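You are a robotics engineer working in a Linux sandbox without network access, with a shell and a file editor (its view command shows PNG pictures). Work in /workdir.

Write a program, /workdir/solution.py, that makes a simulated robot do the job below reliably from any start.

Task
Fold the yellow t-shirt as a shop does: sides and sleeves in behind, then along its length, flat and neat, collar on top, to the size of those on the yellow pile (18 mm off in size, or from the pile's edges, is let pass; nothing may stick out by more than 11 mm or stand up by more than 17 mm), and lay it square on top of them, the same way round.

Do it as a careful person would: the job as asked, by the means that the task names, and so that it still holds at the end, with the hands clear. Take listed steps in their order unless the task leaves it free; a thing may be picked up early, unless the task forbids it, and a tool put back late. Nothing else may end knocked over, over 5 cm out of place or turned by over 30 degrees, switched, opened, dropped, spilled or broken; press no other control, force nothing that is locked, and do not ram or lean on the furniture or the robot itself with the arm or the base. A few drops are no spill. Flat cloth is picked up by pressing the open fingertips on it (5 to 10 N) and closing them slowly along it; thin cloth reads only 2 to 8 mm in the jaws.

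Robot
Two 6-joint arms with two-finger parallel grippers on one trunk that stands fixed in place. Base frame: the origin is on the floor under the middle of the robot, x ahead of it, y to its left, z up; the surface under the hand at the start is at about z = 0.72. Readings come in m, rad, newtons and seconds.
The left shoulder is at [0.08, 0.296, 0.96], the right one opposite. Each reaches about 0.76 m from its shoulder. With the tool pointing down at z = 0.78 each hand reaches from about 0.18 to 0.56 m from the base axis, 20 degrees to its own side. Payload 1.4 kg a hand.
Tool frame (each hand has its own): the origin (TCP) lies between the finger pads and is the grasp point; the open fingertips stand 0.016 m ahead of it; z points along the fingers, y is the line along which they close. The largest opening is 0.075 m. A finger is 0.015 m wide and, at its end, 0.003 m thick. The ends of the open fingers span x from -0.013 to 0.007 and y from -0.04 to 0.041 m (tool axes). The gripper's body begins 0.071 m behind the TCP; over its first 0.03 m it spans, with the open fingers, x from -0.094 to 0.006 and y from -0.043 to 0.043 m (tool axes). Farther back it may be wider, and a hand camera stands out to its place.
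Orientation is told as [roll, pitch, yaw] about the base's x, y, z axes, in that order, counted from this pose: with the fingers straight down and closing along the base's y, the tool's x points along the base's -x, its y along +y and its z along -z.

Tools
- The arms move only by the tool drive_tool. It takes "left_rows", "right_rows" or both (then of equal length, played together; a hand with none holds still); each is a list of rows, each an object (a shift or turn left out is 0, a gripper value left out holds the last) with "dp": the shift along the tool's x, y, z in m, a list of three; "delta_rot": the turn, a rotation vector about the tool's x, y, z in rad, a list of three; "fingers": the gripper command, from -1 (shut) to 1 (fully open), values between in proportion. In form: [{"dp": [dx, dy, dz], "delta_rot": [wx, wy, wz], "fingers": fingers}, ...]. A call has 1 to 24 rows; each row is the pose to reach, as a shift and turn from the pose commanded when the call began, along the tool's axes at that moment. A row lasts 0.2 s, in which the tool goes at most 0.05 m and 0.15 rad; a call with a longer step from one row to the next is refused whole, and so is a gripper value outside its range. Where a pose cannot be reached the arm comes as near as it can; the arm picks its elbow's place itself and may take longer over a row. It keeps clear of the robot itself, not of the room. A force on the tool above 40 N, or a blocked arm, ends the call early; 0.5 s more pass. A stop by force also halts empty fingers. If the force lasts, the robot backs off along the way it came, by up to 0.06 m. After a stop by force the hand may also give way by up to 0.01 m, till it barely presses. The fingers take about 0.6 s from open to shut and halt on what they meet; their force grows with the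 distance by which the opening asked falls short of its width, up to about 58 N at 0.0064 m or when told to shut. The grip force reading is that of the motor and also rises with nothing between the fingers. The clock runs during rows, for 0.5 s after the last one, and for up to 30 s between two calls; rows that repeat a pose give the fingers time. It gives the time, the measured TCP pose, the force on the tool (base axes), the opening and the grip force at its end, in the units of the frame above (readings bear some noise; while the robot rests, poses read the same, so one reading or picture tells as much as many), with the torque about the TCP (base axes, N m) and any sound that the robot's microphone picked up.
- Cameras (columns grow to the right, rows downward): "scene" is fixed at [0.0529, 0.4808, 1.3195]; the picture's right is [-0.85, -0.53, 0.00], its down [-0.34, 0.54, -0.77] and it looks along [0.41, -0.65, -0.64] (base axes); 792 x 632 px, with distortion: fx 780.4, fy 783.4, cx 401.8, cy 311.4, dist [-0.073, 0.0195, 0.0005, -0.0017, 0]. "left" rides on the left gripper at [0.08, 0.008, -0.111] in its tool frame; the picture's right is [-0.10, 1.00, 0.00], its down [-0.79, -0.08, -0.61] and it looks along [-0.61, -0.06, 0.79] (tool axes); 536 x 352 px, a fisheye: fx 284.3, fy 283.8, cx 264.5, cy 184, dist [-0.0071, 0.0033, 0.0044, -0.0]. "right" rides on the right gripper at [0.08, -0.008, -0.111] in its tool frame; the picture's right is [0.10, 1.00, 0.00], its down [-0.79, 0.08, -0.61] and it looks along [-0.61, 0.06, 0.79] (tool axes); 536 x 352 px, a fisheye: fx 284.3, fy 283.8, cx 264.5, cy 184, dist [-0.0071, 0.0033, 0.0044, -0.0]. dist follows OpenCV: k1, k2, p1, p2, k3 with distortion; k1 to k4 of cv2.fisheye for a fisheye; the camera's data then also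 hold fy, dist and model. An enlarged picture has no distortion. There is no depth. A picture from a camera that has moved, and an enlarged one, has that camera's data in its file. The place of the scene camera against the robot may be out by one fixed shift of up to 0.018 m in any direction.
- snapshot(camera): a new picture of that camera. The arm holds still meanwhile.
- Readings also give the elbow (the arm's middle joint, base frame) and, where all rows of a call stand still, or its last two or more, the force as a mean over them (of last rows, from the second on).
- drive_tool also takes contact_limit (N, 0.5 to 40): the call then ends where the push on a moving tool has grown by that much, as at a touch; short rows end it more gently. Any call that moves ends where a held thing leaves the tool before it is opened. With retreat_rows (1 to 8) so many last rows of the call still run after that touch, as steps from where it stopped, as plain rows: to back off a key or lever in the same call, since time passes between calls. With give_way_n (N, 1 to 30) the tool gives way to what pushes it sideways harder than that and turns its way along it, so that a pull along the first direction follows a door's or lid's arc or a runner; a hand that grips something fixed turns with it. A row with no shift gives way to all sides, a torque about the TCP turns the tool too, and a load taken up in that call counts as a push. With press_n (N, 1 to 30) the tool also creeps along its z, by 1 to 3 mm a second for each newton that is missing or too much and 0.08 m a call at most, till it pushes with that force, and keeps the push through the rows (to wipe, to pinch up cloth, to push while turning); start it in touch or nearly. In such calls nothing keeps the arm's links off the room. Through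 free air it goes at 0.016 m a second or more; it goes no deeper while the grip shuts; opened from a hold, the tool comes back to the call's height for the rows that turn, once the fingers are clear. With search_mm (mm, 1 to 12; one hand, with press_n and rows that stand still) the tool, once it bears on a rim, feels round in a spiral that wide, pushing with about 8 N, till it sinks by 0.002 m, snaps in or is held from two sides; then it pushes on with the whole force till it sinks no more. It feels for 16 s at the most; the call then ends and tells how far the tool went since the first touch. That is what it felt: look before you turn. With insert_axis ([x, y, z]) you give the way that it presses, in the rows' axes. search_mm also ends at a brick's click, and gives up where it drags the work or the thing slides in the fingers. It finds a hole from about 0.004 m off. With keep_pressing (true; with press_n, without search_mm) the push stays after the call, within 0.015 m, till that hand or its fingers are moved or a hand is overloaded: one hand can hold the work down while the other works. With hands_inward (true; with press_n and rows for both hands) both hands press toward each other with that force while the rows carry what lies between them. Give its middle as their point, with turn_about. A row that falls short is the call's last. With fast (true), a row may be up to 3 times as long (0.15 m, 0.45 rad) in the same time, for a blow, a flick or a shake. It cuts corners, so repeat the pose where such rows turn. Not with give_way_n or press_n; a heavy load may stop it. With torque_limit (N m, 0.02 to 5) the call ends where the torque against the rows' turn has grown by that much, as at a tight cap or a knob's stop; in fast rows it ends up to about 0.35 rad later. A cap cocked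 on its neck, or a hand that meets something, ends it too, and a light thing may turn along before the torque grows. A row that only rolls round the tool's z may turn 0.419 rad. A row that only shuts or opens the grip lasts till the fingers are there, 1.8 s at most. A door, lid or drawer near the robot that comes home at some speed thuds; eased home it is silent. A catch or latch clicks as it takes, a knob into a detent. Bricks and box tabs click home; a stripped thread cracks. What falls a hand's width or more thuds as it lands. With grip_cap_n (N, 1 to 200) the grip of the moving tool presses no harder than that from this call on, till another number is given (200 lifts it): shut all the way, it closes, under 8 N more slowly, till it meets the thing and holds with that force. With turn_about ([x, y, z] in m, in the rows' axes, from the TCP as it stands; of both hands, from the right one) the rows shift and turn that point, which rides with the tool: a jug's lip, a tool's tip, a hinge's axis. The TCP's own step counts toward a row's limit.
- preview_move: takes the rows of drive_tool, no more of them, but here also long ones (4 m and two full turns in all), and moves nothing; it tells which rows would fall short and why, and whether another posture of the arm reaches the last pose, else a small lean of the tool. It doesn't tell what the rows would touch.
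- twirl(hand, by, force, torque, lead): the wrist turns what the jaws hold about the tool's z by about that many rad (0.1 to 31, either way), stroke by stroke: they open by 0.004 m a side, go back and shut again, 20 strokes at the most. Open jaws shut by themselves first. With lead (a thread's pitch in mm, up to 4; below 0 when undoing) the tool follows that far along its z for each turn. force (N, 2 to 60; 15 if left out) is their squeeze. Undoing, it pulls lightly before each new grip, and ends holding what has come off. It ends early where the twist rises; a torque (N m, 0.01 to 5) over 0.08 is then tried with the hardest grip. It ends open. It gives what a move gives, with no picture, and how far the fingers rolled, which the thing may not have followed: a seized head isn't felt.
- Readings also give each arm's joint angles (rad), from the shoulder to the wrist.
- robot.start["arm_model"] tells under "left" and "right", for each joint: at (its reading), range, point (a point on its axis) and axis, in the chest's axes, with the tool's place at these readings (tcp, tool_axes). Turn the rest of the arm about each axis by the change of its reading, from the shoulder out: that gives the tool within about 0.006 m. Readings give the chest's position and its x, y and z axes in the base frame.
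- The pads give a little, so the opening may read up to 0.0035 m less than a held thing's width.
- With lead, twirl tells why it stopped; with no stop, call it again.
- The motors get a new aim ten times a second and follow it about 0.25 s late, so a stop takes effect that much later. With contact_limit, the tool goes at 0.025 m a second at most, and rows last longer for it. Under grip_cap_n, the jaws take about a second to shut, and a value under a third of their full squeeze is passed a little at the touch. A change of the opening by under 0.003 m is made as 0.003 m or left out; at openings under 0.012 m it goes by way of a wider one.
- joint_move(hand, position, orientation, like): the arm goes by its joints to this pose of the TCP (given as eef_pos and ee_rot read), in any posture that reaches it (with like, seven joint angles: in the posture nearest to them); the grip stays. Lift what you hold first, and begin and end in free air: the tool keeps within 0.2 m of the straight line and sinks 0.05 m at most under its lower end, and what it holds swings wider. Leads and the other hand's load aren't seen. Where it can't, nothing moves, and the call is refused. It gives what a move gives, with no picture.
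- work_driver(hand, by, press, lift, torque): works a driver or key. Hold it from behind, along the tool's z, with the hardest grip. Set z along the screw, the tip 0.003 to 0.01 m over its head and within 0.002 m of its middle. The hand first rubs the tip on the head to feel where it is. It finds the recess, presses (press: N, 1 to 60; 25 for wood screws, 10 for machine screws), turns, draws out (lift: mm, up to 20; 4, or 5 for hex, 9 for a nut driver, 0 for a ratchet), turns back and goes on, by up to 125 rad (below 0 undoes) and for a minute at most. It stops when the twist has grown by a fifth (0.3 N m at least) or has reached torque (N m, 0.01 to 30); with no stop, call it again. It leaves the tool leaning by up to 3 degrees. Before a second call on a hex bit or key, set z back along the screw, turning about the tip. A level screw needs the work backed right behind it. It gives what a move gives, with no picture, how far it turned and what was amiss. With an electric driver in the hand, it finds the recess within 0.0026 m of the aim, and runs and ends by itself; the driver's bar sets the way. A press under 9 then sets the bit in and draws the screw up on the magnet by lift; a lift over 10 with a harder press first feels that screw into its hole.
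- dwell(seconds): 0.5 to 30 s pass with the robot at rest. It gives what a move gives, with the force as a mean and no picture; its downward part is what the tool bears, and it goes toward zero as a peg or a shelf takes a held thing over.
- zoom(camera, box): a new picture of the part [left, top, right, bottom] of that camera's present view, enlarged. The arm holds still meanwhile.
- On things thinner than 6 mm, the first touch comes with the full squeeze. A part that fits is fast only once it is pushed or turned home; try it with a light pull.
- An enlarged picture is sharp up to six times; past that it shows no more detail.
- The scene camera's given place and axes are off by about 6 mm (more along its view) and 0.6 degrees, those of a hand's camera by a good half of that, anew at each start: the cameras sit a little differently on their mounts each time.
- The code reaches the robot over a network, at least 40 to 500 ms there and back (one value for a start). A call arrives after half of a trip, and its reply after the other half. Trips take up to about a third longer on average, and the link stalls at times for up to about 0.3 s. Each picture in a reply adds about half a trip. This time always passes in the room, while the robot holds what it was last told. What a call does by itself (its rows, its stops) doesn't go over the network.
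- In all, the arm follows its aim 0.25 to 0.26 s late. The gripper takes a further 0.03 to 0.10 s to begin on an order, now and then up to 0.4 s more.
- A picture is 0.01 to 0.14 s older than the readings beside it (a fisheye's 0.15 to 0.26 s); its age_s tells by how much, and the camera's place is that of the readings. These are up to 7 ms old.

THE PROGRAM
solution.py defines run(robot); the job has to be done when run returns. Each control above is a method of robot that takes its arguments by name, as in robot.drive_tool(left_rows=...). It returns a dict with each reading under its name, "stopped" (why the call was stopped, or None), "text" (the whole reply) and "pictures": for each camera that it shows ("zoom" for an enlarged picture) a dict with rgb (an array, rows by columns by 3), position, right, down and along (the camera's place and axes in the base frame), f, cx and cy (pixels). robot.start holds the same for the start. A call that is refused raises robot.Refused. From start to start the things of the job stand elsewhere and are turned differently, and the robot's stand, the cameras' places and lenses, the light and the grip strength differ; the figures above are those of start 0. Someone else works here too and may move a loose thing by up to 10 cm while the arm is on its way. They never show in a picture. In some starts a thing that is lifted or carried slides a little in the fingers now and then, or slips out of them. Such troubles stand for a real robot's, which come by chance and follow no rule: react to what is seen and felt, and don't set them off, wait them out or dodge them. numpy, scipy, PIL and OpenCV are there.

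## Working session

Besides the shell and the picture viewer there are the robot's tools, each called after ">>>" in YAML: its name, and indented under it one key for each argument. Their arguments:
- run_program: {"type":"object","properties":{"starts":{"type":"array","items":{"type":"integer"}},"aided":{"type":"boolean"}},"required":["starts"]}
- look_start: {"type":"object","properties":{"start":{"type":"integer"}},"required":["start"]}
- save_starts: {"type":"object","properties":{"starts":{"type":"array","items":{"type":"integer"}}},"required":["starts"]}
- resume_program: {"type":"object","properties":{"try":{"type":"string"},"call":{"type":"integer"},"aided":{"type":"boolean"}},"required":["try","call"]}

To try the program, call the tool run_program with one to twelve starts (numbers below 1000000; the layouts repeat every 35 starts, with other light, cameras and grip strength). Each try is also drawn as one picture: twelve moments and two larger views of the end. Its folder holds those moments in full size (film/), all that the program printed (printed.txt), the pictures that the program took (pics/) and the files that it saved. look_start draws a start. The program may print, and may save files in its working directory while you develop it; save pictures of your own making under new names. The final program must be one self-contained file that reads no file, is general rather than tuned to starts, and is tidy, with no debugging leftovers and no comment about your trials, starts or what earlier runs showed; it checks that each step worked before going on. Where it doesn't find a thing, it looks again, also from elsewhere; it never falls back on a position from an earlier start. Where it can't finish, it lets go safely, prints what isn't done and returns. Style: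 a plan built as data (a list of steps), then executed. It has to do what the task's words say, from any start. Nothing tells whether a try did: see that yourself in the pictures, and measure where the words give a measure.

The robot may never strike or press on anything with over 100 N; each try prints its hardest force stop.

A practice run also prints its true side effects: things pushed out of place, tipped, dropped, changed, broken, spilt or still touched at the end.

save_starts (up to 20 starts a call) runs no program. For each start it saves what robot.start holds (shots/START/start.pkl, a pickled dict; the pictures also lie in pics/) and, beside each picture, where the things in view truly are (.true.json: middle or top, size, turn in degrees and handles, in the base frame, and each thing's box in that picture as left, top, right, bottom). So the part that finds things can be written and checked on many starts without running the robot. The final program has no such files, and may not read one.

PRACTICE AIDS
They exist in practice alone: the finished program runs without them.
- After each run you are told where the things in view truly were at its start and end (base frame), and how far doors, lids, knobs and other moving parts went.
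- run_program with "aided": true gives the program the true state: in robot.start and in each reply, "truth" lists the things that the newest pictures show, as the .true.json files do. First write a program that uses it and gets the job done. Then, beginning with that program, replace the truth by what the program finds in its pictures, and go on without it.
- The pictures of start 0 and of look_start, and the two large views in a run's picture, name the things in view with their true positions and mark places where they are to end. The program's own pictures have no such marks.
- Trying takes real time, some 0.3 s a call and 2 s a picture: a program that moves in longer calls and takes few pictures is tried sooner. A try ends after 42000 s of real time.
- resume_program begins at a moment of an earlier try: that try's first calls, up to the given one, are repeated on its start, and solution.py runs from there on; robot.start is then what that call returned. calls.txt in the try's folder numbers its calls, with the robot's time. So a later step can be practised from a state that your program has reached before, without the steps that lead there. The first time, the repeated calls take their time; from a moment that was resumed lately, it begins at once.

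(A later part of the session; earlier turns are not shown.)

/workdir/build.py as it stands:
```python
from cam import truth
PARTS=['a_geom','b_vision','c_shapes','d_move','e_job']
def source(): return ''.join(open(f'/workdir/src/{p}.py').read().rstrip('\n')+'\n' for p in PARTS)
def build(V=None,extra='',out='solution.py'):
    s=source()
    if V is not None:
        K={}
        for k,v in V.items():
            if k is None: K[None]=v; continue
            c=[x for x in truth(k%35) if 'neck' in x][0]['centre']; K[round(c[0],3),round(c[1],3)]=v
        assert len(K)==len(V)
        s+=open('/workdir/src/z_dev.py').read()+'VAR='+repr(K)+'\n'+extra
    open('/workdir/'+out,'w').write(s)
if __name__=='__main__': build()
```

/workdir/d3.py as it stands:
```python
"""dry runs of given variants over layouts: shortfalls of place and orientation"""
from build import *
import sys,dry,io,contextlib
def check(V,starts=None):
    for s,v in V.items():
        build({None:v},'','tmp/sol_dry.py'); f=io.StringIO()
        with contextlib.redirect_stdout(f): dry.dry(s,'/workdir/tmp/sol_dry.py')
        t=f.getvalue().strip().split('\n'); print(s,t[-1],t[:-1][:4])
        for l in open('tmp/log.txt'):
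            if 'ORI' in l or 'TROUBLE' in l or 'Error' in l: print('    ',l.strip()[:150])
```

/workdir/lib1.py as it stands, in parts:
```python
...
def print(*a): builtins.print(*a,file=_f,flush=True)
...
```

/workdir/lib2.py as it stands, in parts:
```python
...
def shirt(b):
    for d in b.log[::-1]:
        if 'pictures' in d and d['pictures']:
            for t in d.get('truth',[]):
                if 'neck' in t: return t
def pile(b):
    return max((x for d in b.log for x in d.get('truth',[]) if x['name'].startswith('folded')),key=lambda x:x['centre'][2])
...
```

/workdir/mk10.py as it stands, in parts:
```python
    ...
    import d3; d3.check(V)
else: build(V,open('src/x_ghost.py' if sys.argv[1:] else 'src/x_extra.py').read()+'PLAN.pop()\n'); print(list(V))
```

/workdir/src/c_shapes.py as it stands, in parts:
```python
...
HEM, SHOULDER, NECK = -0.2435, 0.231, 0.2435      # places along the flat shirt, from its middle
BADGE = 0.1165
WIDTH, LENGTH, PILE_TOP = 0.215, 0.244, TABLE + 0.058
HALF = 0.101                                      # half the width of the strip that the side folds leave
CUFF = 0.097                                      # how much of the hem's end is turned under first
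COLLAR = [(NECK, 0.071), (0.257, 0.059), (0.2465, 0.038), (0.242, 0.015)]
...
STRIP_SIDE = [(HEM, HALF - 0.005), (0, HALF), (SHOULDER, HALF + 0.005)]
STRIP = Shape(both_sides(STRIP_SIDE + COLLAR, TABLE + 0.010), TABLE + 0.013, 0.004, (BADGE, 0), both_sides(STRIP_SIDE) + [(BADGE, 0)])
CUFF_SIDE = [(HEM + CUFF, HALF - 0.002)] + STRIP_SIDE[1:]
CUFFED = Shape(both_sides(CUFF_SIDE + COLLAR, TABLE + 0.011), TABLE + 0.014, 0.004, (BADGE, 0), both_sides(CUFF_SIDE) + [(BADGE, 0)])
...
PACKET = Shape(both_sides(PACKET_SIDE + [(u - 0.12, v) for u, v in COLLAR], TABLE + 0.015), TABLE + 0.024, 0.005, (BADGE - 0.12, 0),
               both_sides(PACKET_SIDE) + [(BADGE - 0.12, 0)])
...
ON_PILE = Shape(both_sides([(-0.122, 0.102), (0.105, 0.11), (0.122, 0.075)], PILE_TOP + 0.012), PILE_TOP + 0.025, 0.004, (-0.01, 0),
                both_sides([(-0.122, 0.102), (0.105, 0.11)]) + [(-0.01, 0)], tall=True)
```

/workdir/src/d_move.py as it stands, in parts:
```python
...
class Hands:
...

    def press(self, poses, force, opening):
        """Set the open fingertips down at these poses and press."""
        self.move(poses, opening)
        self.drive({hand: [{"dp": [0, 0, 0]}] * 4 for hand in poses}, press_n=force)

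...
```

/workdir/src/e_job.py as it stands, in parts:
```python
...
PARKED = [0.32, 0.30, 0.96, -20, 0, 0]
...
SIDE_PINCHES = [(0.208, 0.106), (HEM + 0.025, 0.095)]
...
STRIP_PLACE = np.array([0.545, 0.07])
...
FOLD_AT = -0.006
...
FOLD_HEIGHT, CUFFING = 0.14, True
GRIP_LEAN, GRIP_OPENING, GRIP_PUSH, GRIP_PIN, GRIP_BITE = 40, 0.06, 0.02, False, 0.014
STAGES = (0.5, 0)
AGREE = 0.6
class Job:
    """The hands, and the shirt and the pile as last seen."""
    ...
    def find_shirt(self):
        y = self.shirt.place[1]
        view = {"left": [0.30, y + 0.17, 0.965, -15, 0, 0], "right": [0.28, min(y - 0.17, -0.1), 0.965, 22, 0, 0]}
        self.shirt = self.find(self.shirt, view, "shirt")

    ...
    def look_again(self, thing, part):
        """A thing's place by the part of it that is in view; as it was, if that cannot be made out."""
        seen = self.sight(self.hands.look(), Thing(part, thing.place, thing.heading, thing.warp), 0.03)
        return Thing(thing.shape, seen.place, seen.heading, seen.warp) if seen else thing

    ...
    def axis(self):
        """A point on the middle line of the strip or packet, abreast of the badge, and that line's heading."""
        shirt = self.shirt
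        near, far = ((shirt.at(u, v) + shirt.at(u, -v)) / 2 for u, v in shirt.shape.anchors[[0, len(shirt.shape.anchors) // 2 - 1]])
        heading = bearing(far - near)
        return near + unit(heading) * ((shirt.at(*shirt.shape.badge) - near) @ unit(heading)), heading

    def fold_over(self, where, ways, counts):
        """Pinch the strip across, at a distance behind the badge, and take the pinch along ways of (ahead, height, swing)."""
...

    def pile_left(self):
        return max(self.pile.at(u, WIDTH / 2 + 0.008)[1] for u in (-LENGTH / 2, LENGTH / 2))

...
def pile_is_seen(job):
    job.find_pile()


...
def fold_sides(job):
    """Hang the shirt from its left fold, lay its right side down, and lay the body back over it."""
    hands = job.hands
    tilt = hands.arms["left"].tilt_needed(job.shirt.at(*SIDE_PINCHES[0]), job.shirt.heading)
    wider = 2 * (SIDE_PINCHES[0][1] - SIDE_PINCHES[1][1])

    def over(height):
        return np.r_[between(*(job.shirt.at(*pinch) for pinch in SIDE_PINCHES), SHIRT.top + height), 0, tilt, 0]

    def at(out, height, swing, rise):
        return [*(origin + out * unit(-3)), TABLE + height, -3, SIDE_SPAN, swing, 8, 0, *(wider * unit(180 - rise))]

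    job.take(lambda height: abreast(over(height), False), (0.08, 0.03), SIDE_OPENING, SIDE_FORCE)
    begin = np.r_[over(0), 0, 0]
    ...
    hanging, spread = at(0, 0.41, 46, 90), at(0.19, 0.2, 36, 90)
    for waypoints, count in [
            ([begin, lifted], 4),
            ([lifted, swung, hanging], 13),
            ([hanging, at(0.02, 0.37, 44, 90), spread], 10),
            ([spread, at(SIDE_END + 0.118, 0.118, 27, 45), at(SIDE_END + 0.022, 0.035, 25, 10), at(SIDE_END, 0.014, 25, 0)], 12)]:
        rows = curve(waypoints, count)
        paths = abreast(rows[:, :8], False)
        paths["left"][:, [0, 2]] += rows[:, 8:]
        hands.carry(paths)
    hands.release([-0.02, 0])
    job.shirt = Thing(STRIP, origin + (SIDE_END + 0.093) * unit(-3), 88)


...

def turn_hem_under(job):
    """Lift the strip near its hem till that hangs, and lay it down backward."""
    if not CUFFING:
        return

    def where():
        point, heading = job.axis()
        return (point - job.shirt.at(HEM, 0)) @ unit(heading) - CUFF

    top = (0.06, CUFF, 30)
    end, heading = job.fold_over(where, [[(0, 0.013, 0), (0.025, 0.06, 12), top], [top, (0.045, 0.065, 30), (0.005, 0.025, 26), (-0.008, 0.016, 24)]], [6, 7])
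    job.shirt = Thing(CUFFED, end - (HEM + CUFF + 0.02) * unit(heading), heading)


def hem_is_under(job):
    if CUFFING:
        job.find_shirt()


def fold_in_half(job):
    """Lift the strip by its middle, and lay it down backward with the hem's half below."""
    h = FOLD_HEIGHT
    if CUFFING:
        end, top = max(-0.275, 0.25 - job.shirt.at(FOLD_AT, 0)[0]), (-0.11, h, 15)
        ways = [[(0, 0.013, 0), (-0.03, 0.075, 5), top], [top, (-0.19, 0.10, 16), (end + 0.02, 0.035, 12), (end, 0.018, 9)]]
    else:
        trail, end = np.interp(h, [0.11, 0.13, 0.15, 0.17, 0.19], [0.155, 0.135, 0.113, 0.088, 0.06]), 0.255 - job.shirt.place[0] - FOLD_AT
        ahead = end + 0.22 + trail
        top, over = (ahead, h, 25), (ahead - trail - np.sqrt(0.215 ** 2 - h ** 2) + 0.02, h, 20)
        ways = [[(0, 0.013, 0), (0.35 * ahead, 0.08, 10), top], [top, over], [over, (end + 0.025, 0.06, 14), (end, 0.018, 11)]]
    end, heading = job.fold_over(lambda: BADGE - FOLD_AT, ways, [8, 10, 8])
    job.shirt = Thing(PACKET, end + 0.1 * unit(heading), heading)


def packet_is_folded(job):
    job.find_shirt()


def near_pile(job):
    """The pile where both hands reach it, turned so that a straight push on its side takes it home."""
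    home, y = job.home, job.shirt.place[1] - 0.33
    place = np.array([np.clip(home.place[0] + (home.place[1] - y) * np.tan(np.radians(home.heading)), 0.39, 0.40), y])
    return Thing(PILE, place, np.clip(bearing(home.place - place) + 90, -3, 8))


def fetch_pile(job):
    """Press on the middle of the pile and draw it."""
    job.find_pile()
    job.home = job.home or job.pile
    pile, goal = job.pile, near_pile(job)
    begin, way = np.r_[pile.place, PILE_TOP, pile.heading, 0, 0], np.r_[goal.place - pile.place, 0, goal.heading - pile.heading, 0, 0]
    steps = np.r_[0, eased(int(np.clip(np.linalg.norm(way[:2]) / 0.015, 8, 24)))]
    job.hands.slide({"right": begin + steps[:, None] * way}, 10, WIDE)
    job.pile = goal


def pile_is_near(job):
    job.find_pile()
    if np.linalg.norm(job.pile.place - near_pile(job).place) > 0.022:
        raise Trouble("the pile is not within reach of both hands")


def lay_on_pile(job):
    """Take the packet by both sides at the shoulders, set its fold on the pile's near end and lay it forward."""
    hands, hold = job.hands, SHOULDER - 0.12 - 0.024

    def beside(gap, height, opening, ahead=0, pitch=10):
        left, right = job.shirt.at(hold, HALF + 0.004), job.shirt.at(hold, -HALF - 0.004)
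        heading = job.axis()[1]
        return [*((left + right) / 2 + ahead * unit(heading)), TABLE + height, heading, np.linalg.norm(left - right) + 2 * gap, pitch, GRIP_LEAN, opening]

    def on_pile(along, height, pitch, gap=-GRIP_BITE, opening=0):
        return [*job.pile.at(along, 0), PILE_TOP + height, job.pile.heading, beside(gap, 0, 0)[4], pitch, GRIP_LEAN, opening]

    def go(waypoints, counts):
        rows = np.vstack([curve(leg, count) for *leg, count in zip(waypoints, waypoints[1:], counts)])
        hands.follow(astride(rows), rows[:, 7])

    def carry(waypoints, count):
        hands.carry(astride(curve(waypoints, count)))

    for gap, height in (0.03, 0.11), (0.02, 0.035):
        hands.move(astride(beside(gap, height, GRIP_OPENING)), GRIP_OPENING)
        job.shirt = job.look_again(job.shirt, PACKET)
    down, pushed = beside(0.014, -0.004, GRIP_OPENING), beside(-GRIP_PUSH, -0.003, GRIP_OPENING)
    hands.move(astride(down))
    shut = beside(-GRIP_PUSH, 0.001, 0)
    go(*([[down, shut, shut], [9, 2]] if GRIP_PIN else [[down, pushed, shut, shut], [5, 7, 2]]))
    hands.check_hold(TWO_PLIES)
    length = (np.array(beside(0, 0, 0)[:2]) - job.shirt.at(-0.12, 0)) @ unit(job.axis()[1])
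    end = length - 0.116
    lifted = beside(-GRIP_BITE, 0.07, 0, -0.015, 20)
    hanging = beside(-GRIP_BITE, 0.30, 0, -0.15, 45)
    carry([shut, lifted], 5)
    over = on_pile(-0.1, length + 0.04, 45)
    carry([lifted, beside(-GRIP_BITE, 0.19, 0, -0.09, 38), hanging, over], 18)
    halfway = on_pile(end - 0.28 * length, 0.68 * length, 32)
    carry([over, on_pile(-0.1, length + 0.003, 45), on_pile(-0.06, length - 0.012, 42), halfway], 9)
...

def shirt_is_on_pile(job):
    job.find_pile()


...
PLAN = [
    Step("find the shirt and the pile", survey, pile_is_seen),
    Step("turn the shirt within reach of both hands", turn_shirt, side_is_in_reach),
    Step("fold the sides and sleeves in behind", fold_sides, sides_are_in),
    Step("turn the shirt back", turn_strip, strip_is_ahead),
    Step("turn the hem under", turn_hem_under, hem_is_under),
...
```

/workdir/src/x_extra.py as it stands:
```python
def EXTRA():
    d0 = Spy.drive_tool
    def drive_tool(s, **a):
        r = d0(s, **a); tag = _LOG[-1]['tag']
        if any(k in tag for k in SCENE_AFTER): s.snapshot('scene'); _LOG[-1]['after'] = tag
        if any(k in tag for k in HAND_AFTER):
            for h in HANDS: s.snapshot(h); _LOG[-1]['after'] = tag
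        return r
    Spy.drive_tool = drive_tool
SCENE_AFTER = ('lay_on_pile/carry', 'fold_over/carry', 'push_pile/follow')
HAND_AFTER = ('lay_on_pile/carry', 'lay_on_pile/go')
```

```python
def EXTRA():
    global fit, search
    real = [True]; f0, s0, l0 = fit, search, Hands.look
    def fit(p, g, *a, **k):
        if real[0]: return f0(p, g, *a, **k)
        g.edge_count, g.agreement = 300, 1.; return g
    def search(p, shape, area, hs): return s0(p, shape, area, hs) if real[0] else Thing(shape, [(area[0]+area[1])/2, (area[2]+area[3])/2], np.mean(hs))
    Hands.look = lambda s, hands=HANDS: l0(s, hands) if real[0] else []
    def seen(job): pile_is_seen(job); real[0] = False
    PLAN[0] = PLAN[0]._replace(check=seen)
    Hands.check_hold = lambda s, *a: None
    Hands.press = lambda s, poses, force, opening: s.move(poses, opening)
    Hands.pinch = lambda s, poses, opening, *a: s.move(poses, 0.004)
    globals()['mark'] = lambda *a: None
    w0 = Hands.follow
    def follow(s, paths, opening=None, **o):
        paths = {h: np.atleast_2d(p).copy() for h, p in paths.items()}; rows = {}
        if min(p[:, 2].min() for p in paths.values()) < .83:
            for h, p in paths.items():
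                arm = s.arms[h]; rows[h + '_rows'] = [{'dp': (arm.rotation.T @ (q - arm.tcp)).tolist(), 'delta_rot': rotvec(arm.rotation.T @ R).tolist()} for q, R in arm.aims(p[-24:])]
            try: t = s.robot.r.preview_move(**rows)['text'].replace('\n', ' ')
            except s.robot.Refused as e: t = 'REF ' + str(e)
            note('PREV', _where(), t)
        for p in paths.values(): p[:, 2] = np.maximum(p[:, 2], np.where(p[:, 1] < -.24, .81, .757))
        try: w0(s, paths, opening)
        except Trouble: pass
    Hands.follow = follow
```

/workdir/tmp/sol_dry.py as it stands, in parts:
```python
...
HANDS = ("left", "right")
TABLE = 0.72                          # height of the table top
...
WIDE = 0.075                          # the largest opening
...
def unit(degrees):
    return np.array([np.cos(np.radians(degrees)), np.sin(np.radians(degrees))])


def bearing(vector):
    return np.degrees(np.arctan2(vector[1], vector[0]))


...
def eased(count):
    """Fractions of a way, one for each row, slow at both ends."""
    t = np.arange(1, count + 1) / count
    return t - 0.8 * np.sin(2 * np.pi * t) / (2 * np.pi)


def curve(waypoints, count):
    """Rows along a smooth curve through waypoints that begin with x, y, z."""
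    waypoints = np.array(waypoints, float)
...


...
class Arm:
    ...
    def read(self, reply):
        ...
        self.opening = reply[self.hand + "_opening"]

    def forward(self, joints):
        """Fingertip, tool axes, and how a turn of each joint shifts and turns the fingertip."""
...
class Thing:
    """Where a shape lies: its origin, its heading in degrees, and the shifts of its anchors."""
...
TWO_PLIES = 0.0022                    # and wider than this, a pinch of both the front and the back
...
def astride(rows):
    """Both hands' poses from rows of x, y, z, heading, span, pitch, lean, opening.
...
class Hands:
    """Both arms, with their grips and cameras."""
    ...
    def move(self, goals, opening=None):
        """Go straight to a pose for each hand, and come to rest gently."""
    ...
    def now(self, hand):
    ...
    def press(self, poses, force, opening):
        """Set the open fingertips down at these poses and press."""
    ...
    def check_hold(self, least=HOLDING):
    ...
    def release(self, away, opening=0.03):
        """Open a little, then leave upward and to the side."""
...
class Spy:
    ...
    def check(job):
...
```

```bash
cd /workdir; mkdir -p old/src021; cp src/* old/src021/; python - <<'E'
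import re
s=open('src/e_job.py').read()
s=s.replace("""GRIP_LEAN, GRIP_OPENING, GRIP_PUSH, GRIP_PIN, GRIP_BITE = 40, 0.06, 0.02, False, 0.014
""","""ROLL_GRIP, CARRY_GRIP = (0.036, 30, 22, 0.024), (0.05, 8, 35, 0.035)
GAP, GRIPPED = 0.012, 0.012
TOP_LENGTH = 0.234
""")
s=s.replace('''    def pile_left(self):''','''    def take_by_sides(self, behind, pitch, lean, bite):
        """Grip both side edges this far behind the neck: one fingertip rests on the cloth, the other comes along the table.

        Gives the row with which the hands hold them."""
        hands, slant = self.hands, np.cos(np.radians(lean))
        wide, u = (bite + GAP) / slant, self.shirt.shape.badge[0] + NECK - BADGE - behind

        def row(outward, height, opening):
            left, right = self.shirt.at(u, HALF + 0.004), self.shirt.at(u, -HALF - 0.004)
            return [*(left + right) / 2, TABLE + height, self.axis()[1], np.linalg.norm(left - right) + 2 * outward, pitch, lean, opening]

        for height in 0.11, 0.04:
            hands.move(astride(row(GAP + height / 5, height, wide)), wide)
            self.shirt = self.look_again(self.shirt, self.shirt.shape)
        hands.press(astride(row(GAP + 0.008 * np.tan(np.radians(lean)), 0.011, wide)), 4, wide)
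        held = row(GRIPPED * slant - bite, 0, GRIPPED)
        rows = np.linspace(row(GAP, 0, wide), held, 7)[[0, 1, 2, 3, 4, 5, 6, 6, 6]]
        rows[-3:, 2] += 0.002
        paths = astride(rows)
        hands.follow({hand: path + [0, 0, hands.now(hand)[2] - path[0, 2], 0, 0, 0] for hand, path in paths.items()}, np.r_[wide, rows[:6, 7], 0, 0])
        hands.check_hold(TWO_PLIES)
        return np.array(held)

    def put_down(self, held, bite):
        """Undo a grip on the side edges, and leave outward and upward."""
        slant = np.cos(np.radians(held[6]))
        opened = held + [0, 0, 0, 0, 2 * (bite + GAP - GRIPPED * slant), 0, 0, (bite + GAP) / slant - GRIPPED]
        rows = np.vstack([np.linspace(held, opened, 5)[1:], curve([opened, opened + [0, 0, 0.012, 0, 0.03, 0, 0, 0], opened + [0, 0, 0.08, 0, 0.05, 0, 0, 0]], 5)])
        self.hands.follow(astride(rows), rows[:, 7])

    def pile_left(self):''')
# zigzag
s=s.replace("""    wider = 2 * (SIDE_PINCHES[0][1] - SIDE_PINCHES[1][1])
""","")
s=s.replace("SIDE_SPAN, swing, 8, 0, *(wider * unit(180 - rise))]","SIDE_SPAN, swing, 8, 0, *unit(180 - rise)]")
s=s.replace("""        paths["left"][:, [0, 2]] += rows[:, 8:]
""","""        for hand, (_, v) in zip(HANDS, SIDE_PINCHES):
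            paths[hand][:, [0, 2]] += 2 * (v - 0.095) * rows[:, 8:]
""")
a=s.index('def turn_hem_under(job):'); b=s.index('def packet_is_folded(job):')
s=s[:a]+'''def turn_hem_under(job):
    """Lift the strip near its hem till that hangs, and lay it down backward."""
    if not CUFFING:
        return

    def where():
        point, heading = job.axis()
        return (point - job.shirt.at(HEM, 0)) @ unit(heading) - CUFF

    top, end = (0.06, CUFF + 0.008, 25), 0.065 - CUFF
    end, heading = job.fold_over(where, [[(0, 0.013, 0), (0.02, 0.08, 10), top],
                                         [top, (0.052, CUFF - 0.025, 25), (end + 0.07, 0.65 * CUFF, 22), (end + 0.012, 0.04, 18), (end, 0.016, 16)]], [8, 12])
    job.shirt = Thing(CUFFED, end - (HEM + CUFF + 0.022) * unit(heading), heading)


def hem_is_under(job):
    if CUFFING:
        job.find_shirt()


def roll_collar_over(job):
    """Lift the strip by its shoulders, lay more of it on its face behind the hem, and lay the rest forward over that."""
    behind, pitch, _, bite = ROLL_GRIP
    held = job.take_by_sides(*ROLL_GRIP)
    way = unit(held[3])
    length, top = (held[:2] - job.shirt.at(CUFF_SIDE[0][0], 0)) @ way, TOP_LENGTH - behind
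    fold = top - 2 * length

    def at(ahead, height, pitch):
        return np.r_[held[:2] + ahead * way, TABLE + height, held[3:5], pitch, held[6:]]

    lifted, hanging, turning = at(-0.02, 0.05, pitch), at(0.02 - length, length - 0.025, 20), at(fold, top - 0.02, 8)
    laid = at(fold + top, 0.014, pitch + 5)
    for waypoints, count in [
            ([held, lifted], 4),
            ([lifted, at(-0.12, 0.15, pitch), hanging, turning], 20),
            ([turning, at(fold + top - 0.095, 0.135, 25), at(fold + top - 0.018, 0.045, pitch + 8), laid], 13)]:
        job.hands.carry(astride(curve(waypoints, count)))
    job.put_down(laid, bite)
    job.shirt = Thing(PACKET, laid[:2] + (behind - 0.12) * way, held[3])


def fold_in_half(job):
    """Lift the strip by its middle, and lay it down backward with the hem's half below."""
    if CUFFING:
        return roll_collar_over(job)
    h = FOLD_HEIGHT
    trail, end = np.interp(h, [0.11, 0.13, 0.15, 0.17, 0.19], [0.155, 0.135, 0.113, 0.088, 0.06]), 0.272 - job.shirt.at(FOLD_AT, 0)[0]
    ahead = end + 0.21 + trail
    top, over = (ahead, h, 25), (end + 0.075, h, 18)
    ways = [[(0, 0.013, 0), (0.35 * ahead, 0.08, 10), top], [top, over], [over, (end + 0.025, 0.06, 12), (end, 0.018, 9)]]
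    end, heading = job.fold_over(lambda: BADGE - FOLD_AT, ways, [8, 10, 8])
    job.shirt = Thing(PACKET, end + 0.1 * unit(heading), heading)


'''+s[b:]
a=s.index('def lay_on_pile(job):'); b=s.index('def shirt_is_on_pile(job):')
s=s[:a]+'''def lay_on_pile(job):
    """Take the packet by both sides at the shoulders, set its fold on the pile's near end and lay it forward."""
    hands, (behind, pitch, _, bite) = job.hands, CARRY_GRIP
    held = job.take_by_sides(*CARRY_GRIP)
    way = unit(held[3])
    length = (held[:2] - job.shirt.at(-0.12, 0)) @ way
    end = (length - behind) / 2

    def at(ahead, height, pitch):
        return np.r_[held[:2] + ahead * way, TABLE + height, held[3:5], pitch, held[6:]]

    def on_pile(along, height, pitch):
        return np.r_[job.pile.at(along, -0.005), PILE_TOP + height, job.pile.heading, held[4], pitch, held[6:]]

    lifted, over = at(-0.012, 0.055, 20), on_pile(end - length + 0.03, length + 0.035, 45)
    halfway, laid = on_pile(end - 0.27 * length, 0.68 * length, 42), on_pile(end, 0.008, 20)
    for waypoints, count in [
            ([held, lifted], 4),
            ([lifted, at(-0.07, length - 0.01, 35), at(-0.11, length + 0.1, 42), over], 18),
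            ([over, on_pile(end - length + 0.03, length + 0.003, 45), on_pile(end - length + 0.06, length - 0.012, 45), halfway], 9),
            ([halfway, on_pile(end - 0.01, 0.04, 36), laid], 8)]:
        hands.carry(astride(curve(waypoints, count)))
    job.put_down(laid, bite)
    hands.move({"left": PARKED, "right": [*job.pile.at(-0.05, -0.06), 0.98, job.pile.heading + 20, 0, 0]}, WIDE)
    job.pile = Thing(ON_PILE, job.pile.place, job.pile.heading)


'''+s[b:]
s=s.replace("""    steps = np.r_[0, eased(int(np.clip(np.linalg.norm(way[:2]) / 0.015, 8, 24)))]
""","""    way[:2] += 0.01 * unit(bearing(way))
    steps = np.r_[0, eased(int(np.clip(np.linalg.norm(way[:2]) / 0.015, 8, 24)))]
""")
s=s.replace("near_pile(job).place) > 0.022:","near_pile(job).place) > 0.035:")
open('src/e_job.py','w').write(s)
c=open('src/c_shapes.py').read()
c=c.replace("CUFF = 0.097 ","CUFF = 0.16  ").replace("CUFF_SIDE = [(HEM + CUFF, HALF - 0.002)] + STRIP_SIDE[1:]","CUFF_SIDE = [(HEM + CUFF + 0.007, HALF - 0.002), (0.07, HALF + 0.002), STRIP_SIDE[2]]")
open('src/c_shapes.py','w').write(c)
x=open('src/x_extra.py').read()
x=x[:x.index('SCENE_AFTER =')]+"SCENE_AFTER = ('lay_on_pile/carry', 'roll_collar_over/carry', 'push_pile/follow')\nHAND_AFTER = ('lay_on_pile/carry', 'take_by_sides/follow', 'put_down', 'roll_collar_over/carry')\n"
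open('src/x_extra.py','w').write(x)
open('mk11.py','w').write('''from build import *
import sys
S=[5,3,4,26,7,13,16,30,9,29,34,8]; V={}
for i,s in enumerate(S):
    lean,bite=[20,35,48][i%3],[.03,.04][i//3%2]
    V[s]=dict(CUFFING=True,SIDE_PINCHES=[(.208,.105),(-.2185,.097)],CARRY_GRIP=(.05,8,lean,bite)) if i<6 else dict(CUFFING=False,FOLD_HEIGHT=.145,STRIP_PLACE=[.5,.07],SIDE_PINCHES=[(.208,.102),(-.2185,.101)],CARRY_GRIP=(.088,8,lean,bite))
if sys.argv[1:]==['dry']:
    import d3; d3.check(V)
else: build(V,open('src/x_ghost.py' if sys.argv[1:] else 'src/x_extra.py').read()+'PLAN.pop()\\n'); print(list(V))
''')
E
python mk11.py dry 2>&1 | grep -v "turn_shirt\|let_go\|side_is" | sed 's/.<genexpr>._aims//' | cut -c1-150
```

```text
5 5 clock 183 cpu 3.5 ['Not done: push the pile back to its place (the pile is not back in its place).']
     TROUBLE the pile is not back in its place
3 3 clock 222 cpu 4.2 []
     ORI right fetch_pile/slide/move/follow 17 [ 0.43 -0.55  0.96  2.    0.    0.  ]
     ORI right return_pile/find_pile/find/move/follow 11 [ 0.41 -0.55  0.99  5.    0.    0.  ]
4 4 clock 200 cpu 4.2 ['Not done: push the pile back to its place (the pile is not back in its place).']
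     TROUBLE the pile is not back in its place
26 26 clock 183 cpu 2.8 ['Not done: push the pile back to its place (the pile is not back in its place).']
     TROUBLE the pile is not back in its place
7 7 clock 179 cpu 3.1 []
13 13 clock 202 cpu 3.0 []
16 16 clock 154 cpu 2.4 []
30 30 clock 173 cpu 2.7 []
9 9 clock 180 cpu 2.7 []
     ORI right return_pile/find_pile/find/move/follow 9 [ 0.4  -0.55  0.99  9.86  0.    0.  ]
29 29 clock 180 cpu 3.0 []
     ORI right return_pile/find_pile/find/move/follow 9 [ 0.4  -0.55  0.99  9.86  0.    0.  ]
34 34 clock 171 cpu 3.9 ['Not done: push the pile back to its place (the pile is not back in its place).']
     TROUBLE the pile is not back in its place
8 8 clock 156 cpu 2.9 []
```

```bash
cd /workdir; python - <<'E'
from build import *
g=open('src/x_ghost.py').read().replace('def EXTRA():','def GHOST():')
g=g.replace("    def seen(job): pile_is_seen(job); real[0] = False\n    PLAN[0] = PLAN[0]._replace(check=seen)\n","    real[0] = False\n")
g+='''def EXTRA():
    def seen(job):
        global HALF
        pile_is_seen(job); h0, HALF = HALF, .228; c0, l0 = Hands.check_hold, Job.look_again; Hands.check_hold = lambda *a: None; Job.look_again = lambda s, t, p: t
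        for lean in TEST:
            try: job.put_down(job.take_by_sides(.32, 8, lean, .035) + [0, 0, .008, 0, 0, 0, 0, 0], .035)
            except Trouble: job.hands.release([0, 0])
        HALF, Job.look_again = h0, l0; GHOST()
    PLAN[0] = PLAN[0]._replace(check=seen)
'''
A=dict(CUFFING=True,SIDE_PINCHES=[(.208,.105),(-.2185,.097)]); B=dict(CUFFING=False,FOLD_HEIGHT=.145,STRIP_PLACE=[.5,.07],SIDE_PINCHES=[(.208,.102),(-.2185,.101)])
V={3:dict(A,CARRY_GRIP=(.05,8,48,.04),TEST=[20,35,48]),13:dict(B,CARRY_GRIP=(.088,8,48,.04),TEST=[20,35,48]),5:dict(A,CARRY_GRIP=(.05,8,20,.04),TEST=[20,35]),16:dict(B,CARRY_GRIP=(.088,8,35,.04),TEST=[20,35])}
build(V,g+'PLAN.pop()\n')
E
```

```text
(no output)
```

>>> run_program:
  starts: [3,13,5,16]
  aided: true

```text
start 3: the program ran to its end; ended at 199 s after 121 calls; force stops 0; side effects: none; picture: runs/022_start3/film.png
truly, at the start (base frame, m): yellow t-shirt middle [0.506, -0.073, 0.722], its own corners (two of the hem, then the upper outer ends) [[0.275, 0.144, 0.722], [0.223, -0.217, 0.723], [0.593, -0.363, 0.723], [0.67, 0.18, 0.723]], the middle of its top edge [0.728, -0.105, 0.722], 100% lying open; folded yellow t-shirt middle [0.475, -0.548, 0.772], turned -88.0 degrees; folded yellow t-shirt middle [0.488, -0.547, 0.751], turned -87.0 degrees; folded yellow t-shirt middle [0.479, -0.544, 0.73], turned -90.0 degrees; red tape gun middle [0.414, 0.364, 0.749], turned 10.0 degrees
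truly, at the end (base frame, m): yellow t-shirt middle [0.506, -0.069, 0.722], its own corners (two of the hem, then the upper outer ends) [[0.276, 0.145, 0.722], [0.23, -0.212, 0.722], [0.585, -0.358, 0.722], [0.67, 0.18, 0.722]], the middle of its top edge [0.727, -0.104, 0.722], 100% lying open; red tape gun middle [0.414, 0.364, 0.749], turned 10.0 degrees; brown carton right bottom flap middle [0.308, 0.595, 0.724], turned to -0.0 degrees (shut 90.0, open 0.0); brown carton right wall middle [0.39, 0.595, 0.724], turned to 2.0 degrees (shut 90.0, open 0.0); folded yellow t-shirt middle [0.475, -0.548, 0.772], turned -88.0 degrees; brown carton back bottom flap middle [0.304, 0.63, 0.731], turned to 0.0 degrees (shut 90.0, open 0.0); folded yellow t-shirt middle [0.488, -0.547, 0.751], turned -87.0 degrees; brown carton back wall middle [0.39, 0.63, 0.731], turned to 178.0 degrees (shut 90.0, open 0.0); brown carton right top flap middle [0.473, 0.595, 0.724], turned to -0.0 degrees (shut 90.0, open 0.0); folded yellow t-shirt middle [0.479, -0.544, 0.73], turned -90.0 degrees; brown carton back top flap middle [0.477, 0.63, 0.731], turned to 0.0 degrees (shut 90.0, open 0.0)
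truly, parts that move: brown carton right top flap turns from 90 (shut) to 0 (open) degrees: -0 at the start, -0 to -0 on the way, -0 at the end; brown carton right wall turns from 90 (shut) to 0 (open) degrees: 2 at the start, 2 to 2 on the way, 2 at the end; brown carton right bottom flap turns from 90 (shut) to 0 (open) degrees: -0 at the start, -0 to -0 on the way, -0 at the end; brown carton back top flap turns from 90 (shut) to 0 (open) degrees: 0 at the start, 0 to 0 on the way, 0 at the end; brown carton back wall turns from 90 (shut) to 0 (open) degrees: 178 at the start, 178 to 178 on the way, 178 at the end; brown carton back bottom flap turns from 90 (shut) to 0 (open) degrees: 0 at the start, 0 to 0 on the way, 0 at the end

start 13: the program ran to its end; ended at 174 s after 104 calls; force stops 0; side effects: none; picture: runs/022_start13/film.png
truly, at the start (base frame, m): yellow t-shirt middle [0.471, -0.071, 0.722], its own corners (two of the hem, then the upper outer ends) [[0.222, 0.126, 0.722], [0.202, -0.239, 0.723], [0.583, -0.352, 0.723], [0.612, 0.196, 0.723]], the middle of its top edge [0.695, -0.083, 0.722], 100% lying open; folded yellow t-shirt middle [0.343, -0.514, 0.772], turned -76.0 degrees; folded yellow t-shirt middle [0.355, -0.508, 0.751], turned -75.0 degrees; folded yellow t-shirt middle [0.348, -0.504, 0.73], turned -77.0 degrees; red tape gun middle [0.364, 0.364, 0.749], turned 10.0 degrees
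truly, at the end (base frame, m): yellow t-shirt middle [0.471, -0.071, 0.722], its own corners (two of the hem, then the upper outer ends) [[0.222, 0.126, 0.722], [0.202, -0.239, 0.723], [0.583, -0.352, 0.722], [0.612, 0.196, 0.722]], the middle of its top edge [0.695, -0.083, 0.722], 100% lying open; red tape gun middle [0.364, 0.364, 0.749], turned 10.0 degrees; folded yellow t-shirt middle [0.343, -0.514, 0.772], turned -76.0 degrees; folded yellow t-shirt middle [0.355, -0.508, 0.751], turned -75.0 degrees; folded yellow t-shirt middle [0.348, -0.504, 0.73], turned -77.0 degrees; brown carton right wall middle [0.34, 0.595, 0.724], turned to 2.0 degrees (shut 90.0, open 0.0); brown carton right bottom flap middle [0.258, 0.595, 0.724], turned to -0.0 degrees (shut 90.0, open 0.0); brown carton right top flap middle [0.423, 0.595, 0.724], turned to -0.0 degrees (shut 90.0, open 0.0); brown carton back wall middle [0.34, 0.63, 0.731], turned to 178.0 degrees (shut 90.0, open 0.0); brown carton back bottom flap middle [0.254, 0.63, 0.731], turned to 0.0 degrees (shut 90.0, open 0.0); brown carton back top flap middle [0.427, 0.63, 0.731], turned to 0.0 degrees (shut 90.0, open 0.0)
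truly, parts that move: brown carton right top flap turns from 90 (shut) to 0 (open) degrees: -0 at the start, -0 to -0 on the way, -0 at the end; brown carton right wall turns from 90 (shut) to 0 (open) degrees: 2 at the start, 2 to 2 on the way, 2 at the end; brown carton right bottom flap turns from 90 (shut) to 0 (open) degrees: -0 at the start, -0 to -0 on the way, -0 at the end; brown carton back wall turns from 90 (shut) to 0 (open) degrees: 178 at the start, 178 to 178 on the way, 178 at the end; brown carton back top flap turns from 90 (shut) to 0 (open) degrees: 0 at the start, 0 to 0 on the way, 0 at the end; brown carton back bottom flap turns from 90 (shut) to 0 (open) degrees: 0 at the start, 0 to 0 on the way, 0 at the end

start 5: the program ran to its end; ended at 189 s after 117 calls; force stops 0; side effects: none; picture: runs/022_start5/film.png
truly, at the start (base frame, m): yellow t-shirt middle [0.42, -0.006, 0.722], its own corners (two of the hem, then the upper outer ends) [[0.163, 0.18, 0.722], [0.158, -0.185, 0.723], [0.543, -0.282, 0.723], [0.551, 0.266, 0.723]], the middle of its top edge [0.644, -0.01, 0.722], 100% lying open; folded yellow t-shirt middle [0.328, -0.399, 0.772], turned -76.0 degrees; folded yellow t-shirt middle [0.34, -0.393, 0.751], turned -75.0 degrees; folded yellow t-shirt middle [0.333, -0.389, 0.73], turned -78.0 degrees; red tape gun middle [0.364, 0.464, 0.749], turned 10.0 degrees
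truly, at the end (base frame, m): yellow t-shirt middle [0.42, -0.006, 0.722], its own corners (two of the hem, then the upper outer ends) [[0.163, 0.18, 0.722], [0.158, -0.185, 0.723], [0.543, -0.282, 0.723], [0.551, 0.266, 0.723]], the middle of its top edge [0.644, -0.01, 0.722], 100% lying open; folded yellow t-shirt middle [0.324, -0.411, 0.772], turned -80.0 degrees; red tape gun middle [0.364, 0.464, 0.749], turned 10.0 degrees; folded yellow t-shirt middle [0.339, -0.417, 0.751], turned -78.0 degrees; folded yellow t-shirt middle [0.332, -0.412, 0.73], turned -80.0 degrees

start 16: the program ran to its end; ended at 159 s after 100 calls; force stops 0; side effects: none; picture: runs/022_start16/film.png
truly, at the start (base frame, m): yellow t-shirt middle [0.458, 0.095, 0.722], its own corners (two of the hem, then the upper outer ends) [[0.199, 0.278, 0.722], [0.198, -0.087, 0.723], [0.584, -0.18, 0.722], [0.585, 0.369, 0.723]], the middle of its top edge [0.682, 0.095, 0.722], 100% lying open; folded yellow t-shirt middle [0.355, -0.312, 0.772], turned -74.0 degrees; folded yellow t-shirt middle [0.367, -0.307, 0.751], turned -73.0 degrees; folded yellow t-shirt middle [0.36, -0.302, 0.73], turned -75.0 degrees; red tape gun middle [0.364, 0.564, 0.749], turned 10.0 degrees
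truly, at the end (base frame, m): yellow t-shirt middle [0.458, 0.095, 0.722], its own corners (two of the hem, then the upper outer ends) [[0.199, 0.278, 0.722], [0.198, -0.087, 0.723], [0.584, -0.18, 0.722], [0.585, 0.369, 0.722]], the middle of its top edge [0.682, 0.095, 0.722], 100% lying open; folded yellow t-shirt middle [0.351, -0.326, 0.772], turned -77.0 degrees; folded yellow t-shirt middle [0.366, -0.309, 0.751], turned -73.0 degrees; folded yellow t-shirt middle [0.359, -0.303, 0.73], turned -75.0 degrees; red tape gun middle [0.364, 0.564, 0.749], turned 10.0 degrees
```

```bash
cd /workdir; for s in 3 13 5 16; do echo == $s; awk '/^[0-9]+ /{p=($2 ~ /seen.take_by_sides.(press$|follow)/)} p' runs/022_start$s/log.txt | cut -c1-130; grep "PREV\|TROUBLE\|>>\|stopped" runs/022_start$s/log.txt | grep -v "All rows\|all rows\|every row" | cut -c1-330 | head -12; done
```

```text
== 3
12 seen/take_by_sides/press 4 t=17.5 real=80 
      l [0.4491 0.1533 0.7329] off [-0.  -3.  -6.6] F [-1.9, 0.9, 0.9] 0.0499
      r [ 0.3776 -0.2827  0.7355] off [ 0.5  2.  -3.9] F [-0.3, -0.4, 1.5] 0.0499
13 seen/take_by_sides/follow 9 t=20.2 real=91 
      l [0.4467 0.1361 0.7275] off [ 0.   0.4 -1. ] F [-0.8, 0.5, -0.6] 0.0
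      r [ 0.3813 -0.2647  0.7304] off [-0.1 -0.4 -0.7] F [0.6, -1.0, -0.2] 0.0
18 seen/take_by_sides/press 4 t=28.8 real=125 
      l [0.4476 0.1543 0.7425] off [-0.9 -4.9 -4.8] F [0.0, -0.1, 0.3] 0.0573
      r [ 0.3765 -0.2835  0.7437] off [ 0.9  3.6 -3.6] F [-0.4, 0.1, 0.9] 0.0576
19 seen/take_by_sides/follow 9 t=31.5 real=137 
      l [0.446  0.136  0.7306] off [-0.3  1.  -1. ] F [-1.2, 0.1, 1.3] 0.0
      r [ 0.3821 -0.2639  0.7331] off [ 0.7 -0.4  0.3] F [0.7, -0.6, 0.8] 0.0
24 seen/take_by_sides/press 4 t=39.9 real=170 
      l [0.447  0.1571 0.7534] off [-0.6 -5.5 -3.4] F [0.0, 0.3, 1.0] 0.0701
      r [ 0.3746 -0.2865  0.7544] off [ 0.8  3.7 -2.4] F [0.2, 0.2, 0.7] 0.0703
25 seen/take_by_sides/follow 9 t=42.9 real=177 
      l [0.4462 0.1335 0.7334] off [ 0.2 -0.7 -0.6] F [-2.4, -1.3, 0.7] 0.0
      r [ 0.3814 -0.2624  0.7351] off [0.  0.3 0.1] F [-1.2, 0.2, 1.2] 0.0
== 13
12 seen/take_by_sides/press 4 t=17.1 real=79 
      l [0.3961 0.1554 0.7364] off [-0.2 -2.8 -3.1] F [-1.5, 0.6, 1.1] 0.0499
      r [ 0.3739 -0.288   0.7363] off [-1.   0.1 -3.1] F [-0.4, -1.0, 1.5] 0.0499
13 seen/take_by_sides/follow 9 t=20.0 real=90 
      l [0.3975 0.1387 0.7307] off [ 1.3  1.3 -1.3] F [0.1, 0.1, 0.8] 0.0
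      r [ 0.3767 -0.2674  0.7313] off [-0.   0.  -0.6] F [0.9, -0.6, -1.3] 0.0
18 seen/take_by_sides/press 4 t=28.7 real=125 
      l [0.396  0.1585 0.7443] off [ 0.7 -2.4 -3. ] F [-0.4, 0.7, 0.8] 0.0571
      r [ 0.3734 -0.2876  0.7442] off [-0.2  3.2 -3.1] F [-1.5, -0.4, 0.1] 0.0574
19 seen/take_by_sides/follow 9 t=31.4 real=136 
      l [0.3959 0.1356 0.7324] off [-0.  -1.1 -1. ] F [-1.7, 0.6, -0.2] 0.0
      r [ 0.3765 -0.2664  0.7327] off [-0.1  0.3 -0.6] F [-2.1, 0.5, -0.2] 0.0
24 seen/take_by_sides/press 4 t=40.2 real=175 
      l [0.3943 0.1609 0.7541] off [ 0.2 -3.4 -2.8] F [-0.7, 0.5, 0.9] 0.0701
      r [ 0.3735 -0.2882  0.7542] off [ 1.4  5.8 -2.7] F [-0.4, 0.3, 0.7] 0.0701
25 seen/take_by_sides/follow 9 t=43.2 real=183 
      l [0.3959 0.1354 0.735 ] off [ 0.2 -0.4  0.3] F [0.1, -0.2, 1.0] 0.0
      r [ 0.3765 -0.2672  0.7333] off [ 0.  -1.4 -1.4] F [0.1, -1.5, -1.7] 0.0
== 5
12 seen/take_by_sides/press 4 t=17.0 real=78 
      l [0.3142 0.2223 0.7367] off [-0.6 -0.8 -2.8] F [-1.0, 1.5, 1.1] 0.05
      r [ 0.3115 -0.2223  0.7383] off [ 1.3  1.4 -1.2] F [-0.2, 0.1, 2.3] 0.05
13 seen/take_by_sides/follow 9 t=19.8 real=95 
      l [0.3154 0.2031 0.7314] off [-0.2  0.8 -0.9] F [-0.1, 0.9, 1.4] 0.0
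      r [ 0.3113 -0.2034  0.7331] off [ 0.  -0.4 -0.7] F [0.5, -0.3, 0.4] 0.0
18 seen/take_by_sides/press 4 t=28.7 real=141 
      l [0.3146 0.224  0.7457] off [ 0.8 -1.8 -1.6] F [0.2, 3.5, 5.3] 0.0572
      r [ 0.309  -0.2199  0.7535] off [-0.1  6.5  6.2] F [-0.1, 1.3, 7.3] 0.0566
19 seen/take_by_sides/follow 9 t=31.8 real=168 
      l [0.3154 0.2029 0.7332] off [ 0.   1.4 -1.7] F [0.0, 1.5, 2.4] 0.0
      r [ 0.3119 -0.2099  0.7359] off [ 0.7 -7.7 -6.7] F [-0.4, -0.1, 0.9] 0.0
== 16
12 seen/take_by_sides/press 4 t=16.4 real=71 
      l [0.3497 0.3257 0.7353] off [ 0.3 -0.6 -4.2] F [-1.2, -0.3, 0.2] 0.0501
      r [ 0.373  -0.1181  0.7345] off [ 0.7  1.9 -5. ] F [-2.3, -0.5, 0.7] 0.0501
13 seen/take_by_sides/follow 9 t=19.4 real=84 
      l [0.3507 0.3055 0.7309] off [-0.7 -0.1  0. ] F [-0.7, 0.9, -0.4] 0.0
      r [ 0.3725 -0.0997  0.7301] off [ 0.4 -0.5  0. ] F [-1.3, -0.8, -0.2] 0.0
18 seen/take_by_sides/press 4 t=28.3 real=129 
      l [0.3488 0.326  0.7443] off [ 0.6 -2.9 -3. ] F [-1.4, 3.0, 6.1] 0.057
      r [ 0.3736 -0.1173  0.7505] off [2.2 5.4 3.2] F [-0.2, -0.8, 5.7] 0.0573
19 seen/take_by_sides/follow 9 t=31.3 real=150 
      l [0.3519 0.3058 0.731 ] off [ 0.6  0.9 -2.4] F [-0.7, 1.3, 1.7] 0.0
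      r [ 0.3708 -0.1024  0.7361] off [-1.1 -4.  -3.4] F [-1.4, -0.2, 0.2] 0.0
```

```bash
cd /workdir; grep -h PREV runs/022_*/log.txt | sed 's/^PREV [^ ]* //' | cut -c1-100 | sort | uniq -c | sort -rn | head -5; python - <<'E'
s=open('src/d_move.py').read()
s=s.replace("def press(self, poses, force, opening):","def press(self, poses, force, opening, rows=4):").replace('[{"dp": [0, 0, 0]}] * 4 for','[{"dp": [0, 0, 0]}] * rows for')
open('src/d_move.py','w').write(s)
s=open('src/e_job.py').read()
s=s.replace("hands.press(astride(row(GAP + 0.008 * np.tan(np.radians(lean)), 0.011, wide)), 4, wide)","hands.press(astride(row(GAP + 0.004 * np.tan(np.radians(lean)), 0.008, wide)), 6, wide, 8)")
open('src/e_job.py','w').write(s)
s=open('src/x_ghost.py').read()
s=s.replace("lambda s, poses, force, opening: s.move","lambda s, poses, force, opening, *a: s.move")
open('src/x_ghost.py','w').write(s)
E
python mk11.py dry 2>&1 | grep clock | cut -c1-100; python mk11.py
```

```text
    153 every row is in reach
5 5 clock 185 cpu 3.0 ['Not done: push the pile back to its place (the pile is not back in its place
3 3 clock 223 cpu 5.4 []
4 4 clock 202 cpu 3.9 ['Not done: push the pile back to its place (the pile is not back in its place
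26 26 clock 184 cpu 4.0 ['Not done: push the pile back to its place (the pile is not back in its pla
7 7 clock 181 cpu 4.0 []
13 13 clock 204 cpu 3.9 []
16 16 clock 155 cpu 2.6 []
30 30 clock 174 cpu 2.9 []
9 9 clock 181 cpu 3.2 []
29 29 clock 181 cpu 3.1 []
34 34 clock 172 cpu 3.0 ['Not done: push the pile back to its place (the pile is not back in its pla
8 8 clock 157 cpu 2.8 []
[5, 3, 4, 26, 7, 13, 16, 30, 9, 29, 34, 8]
```

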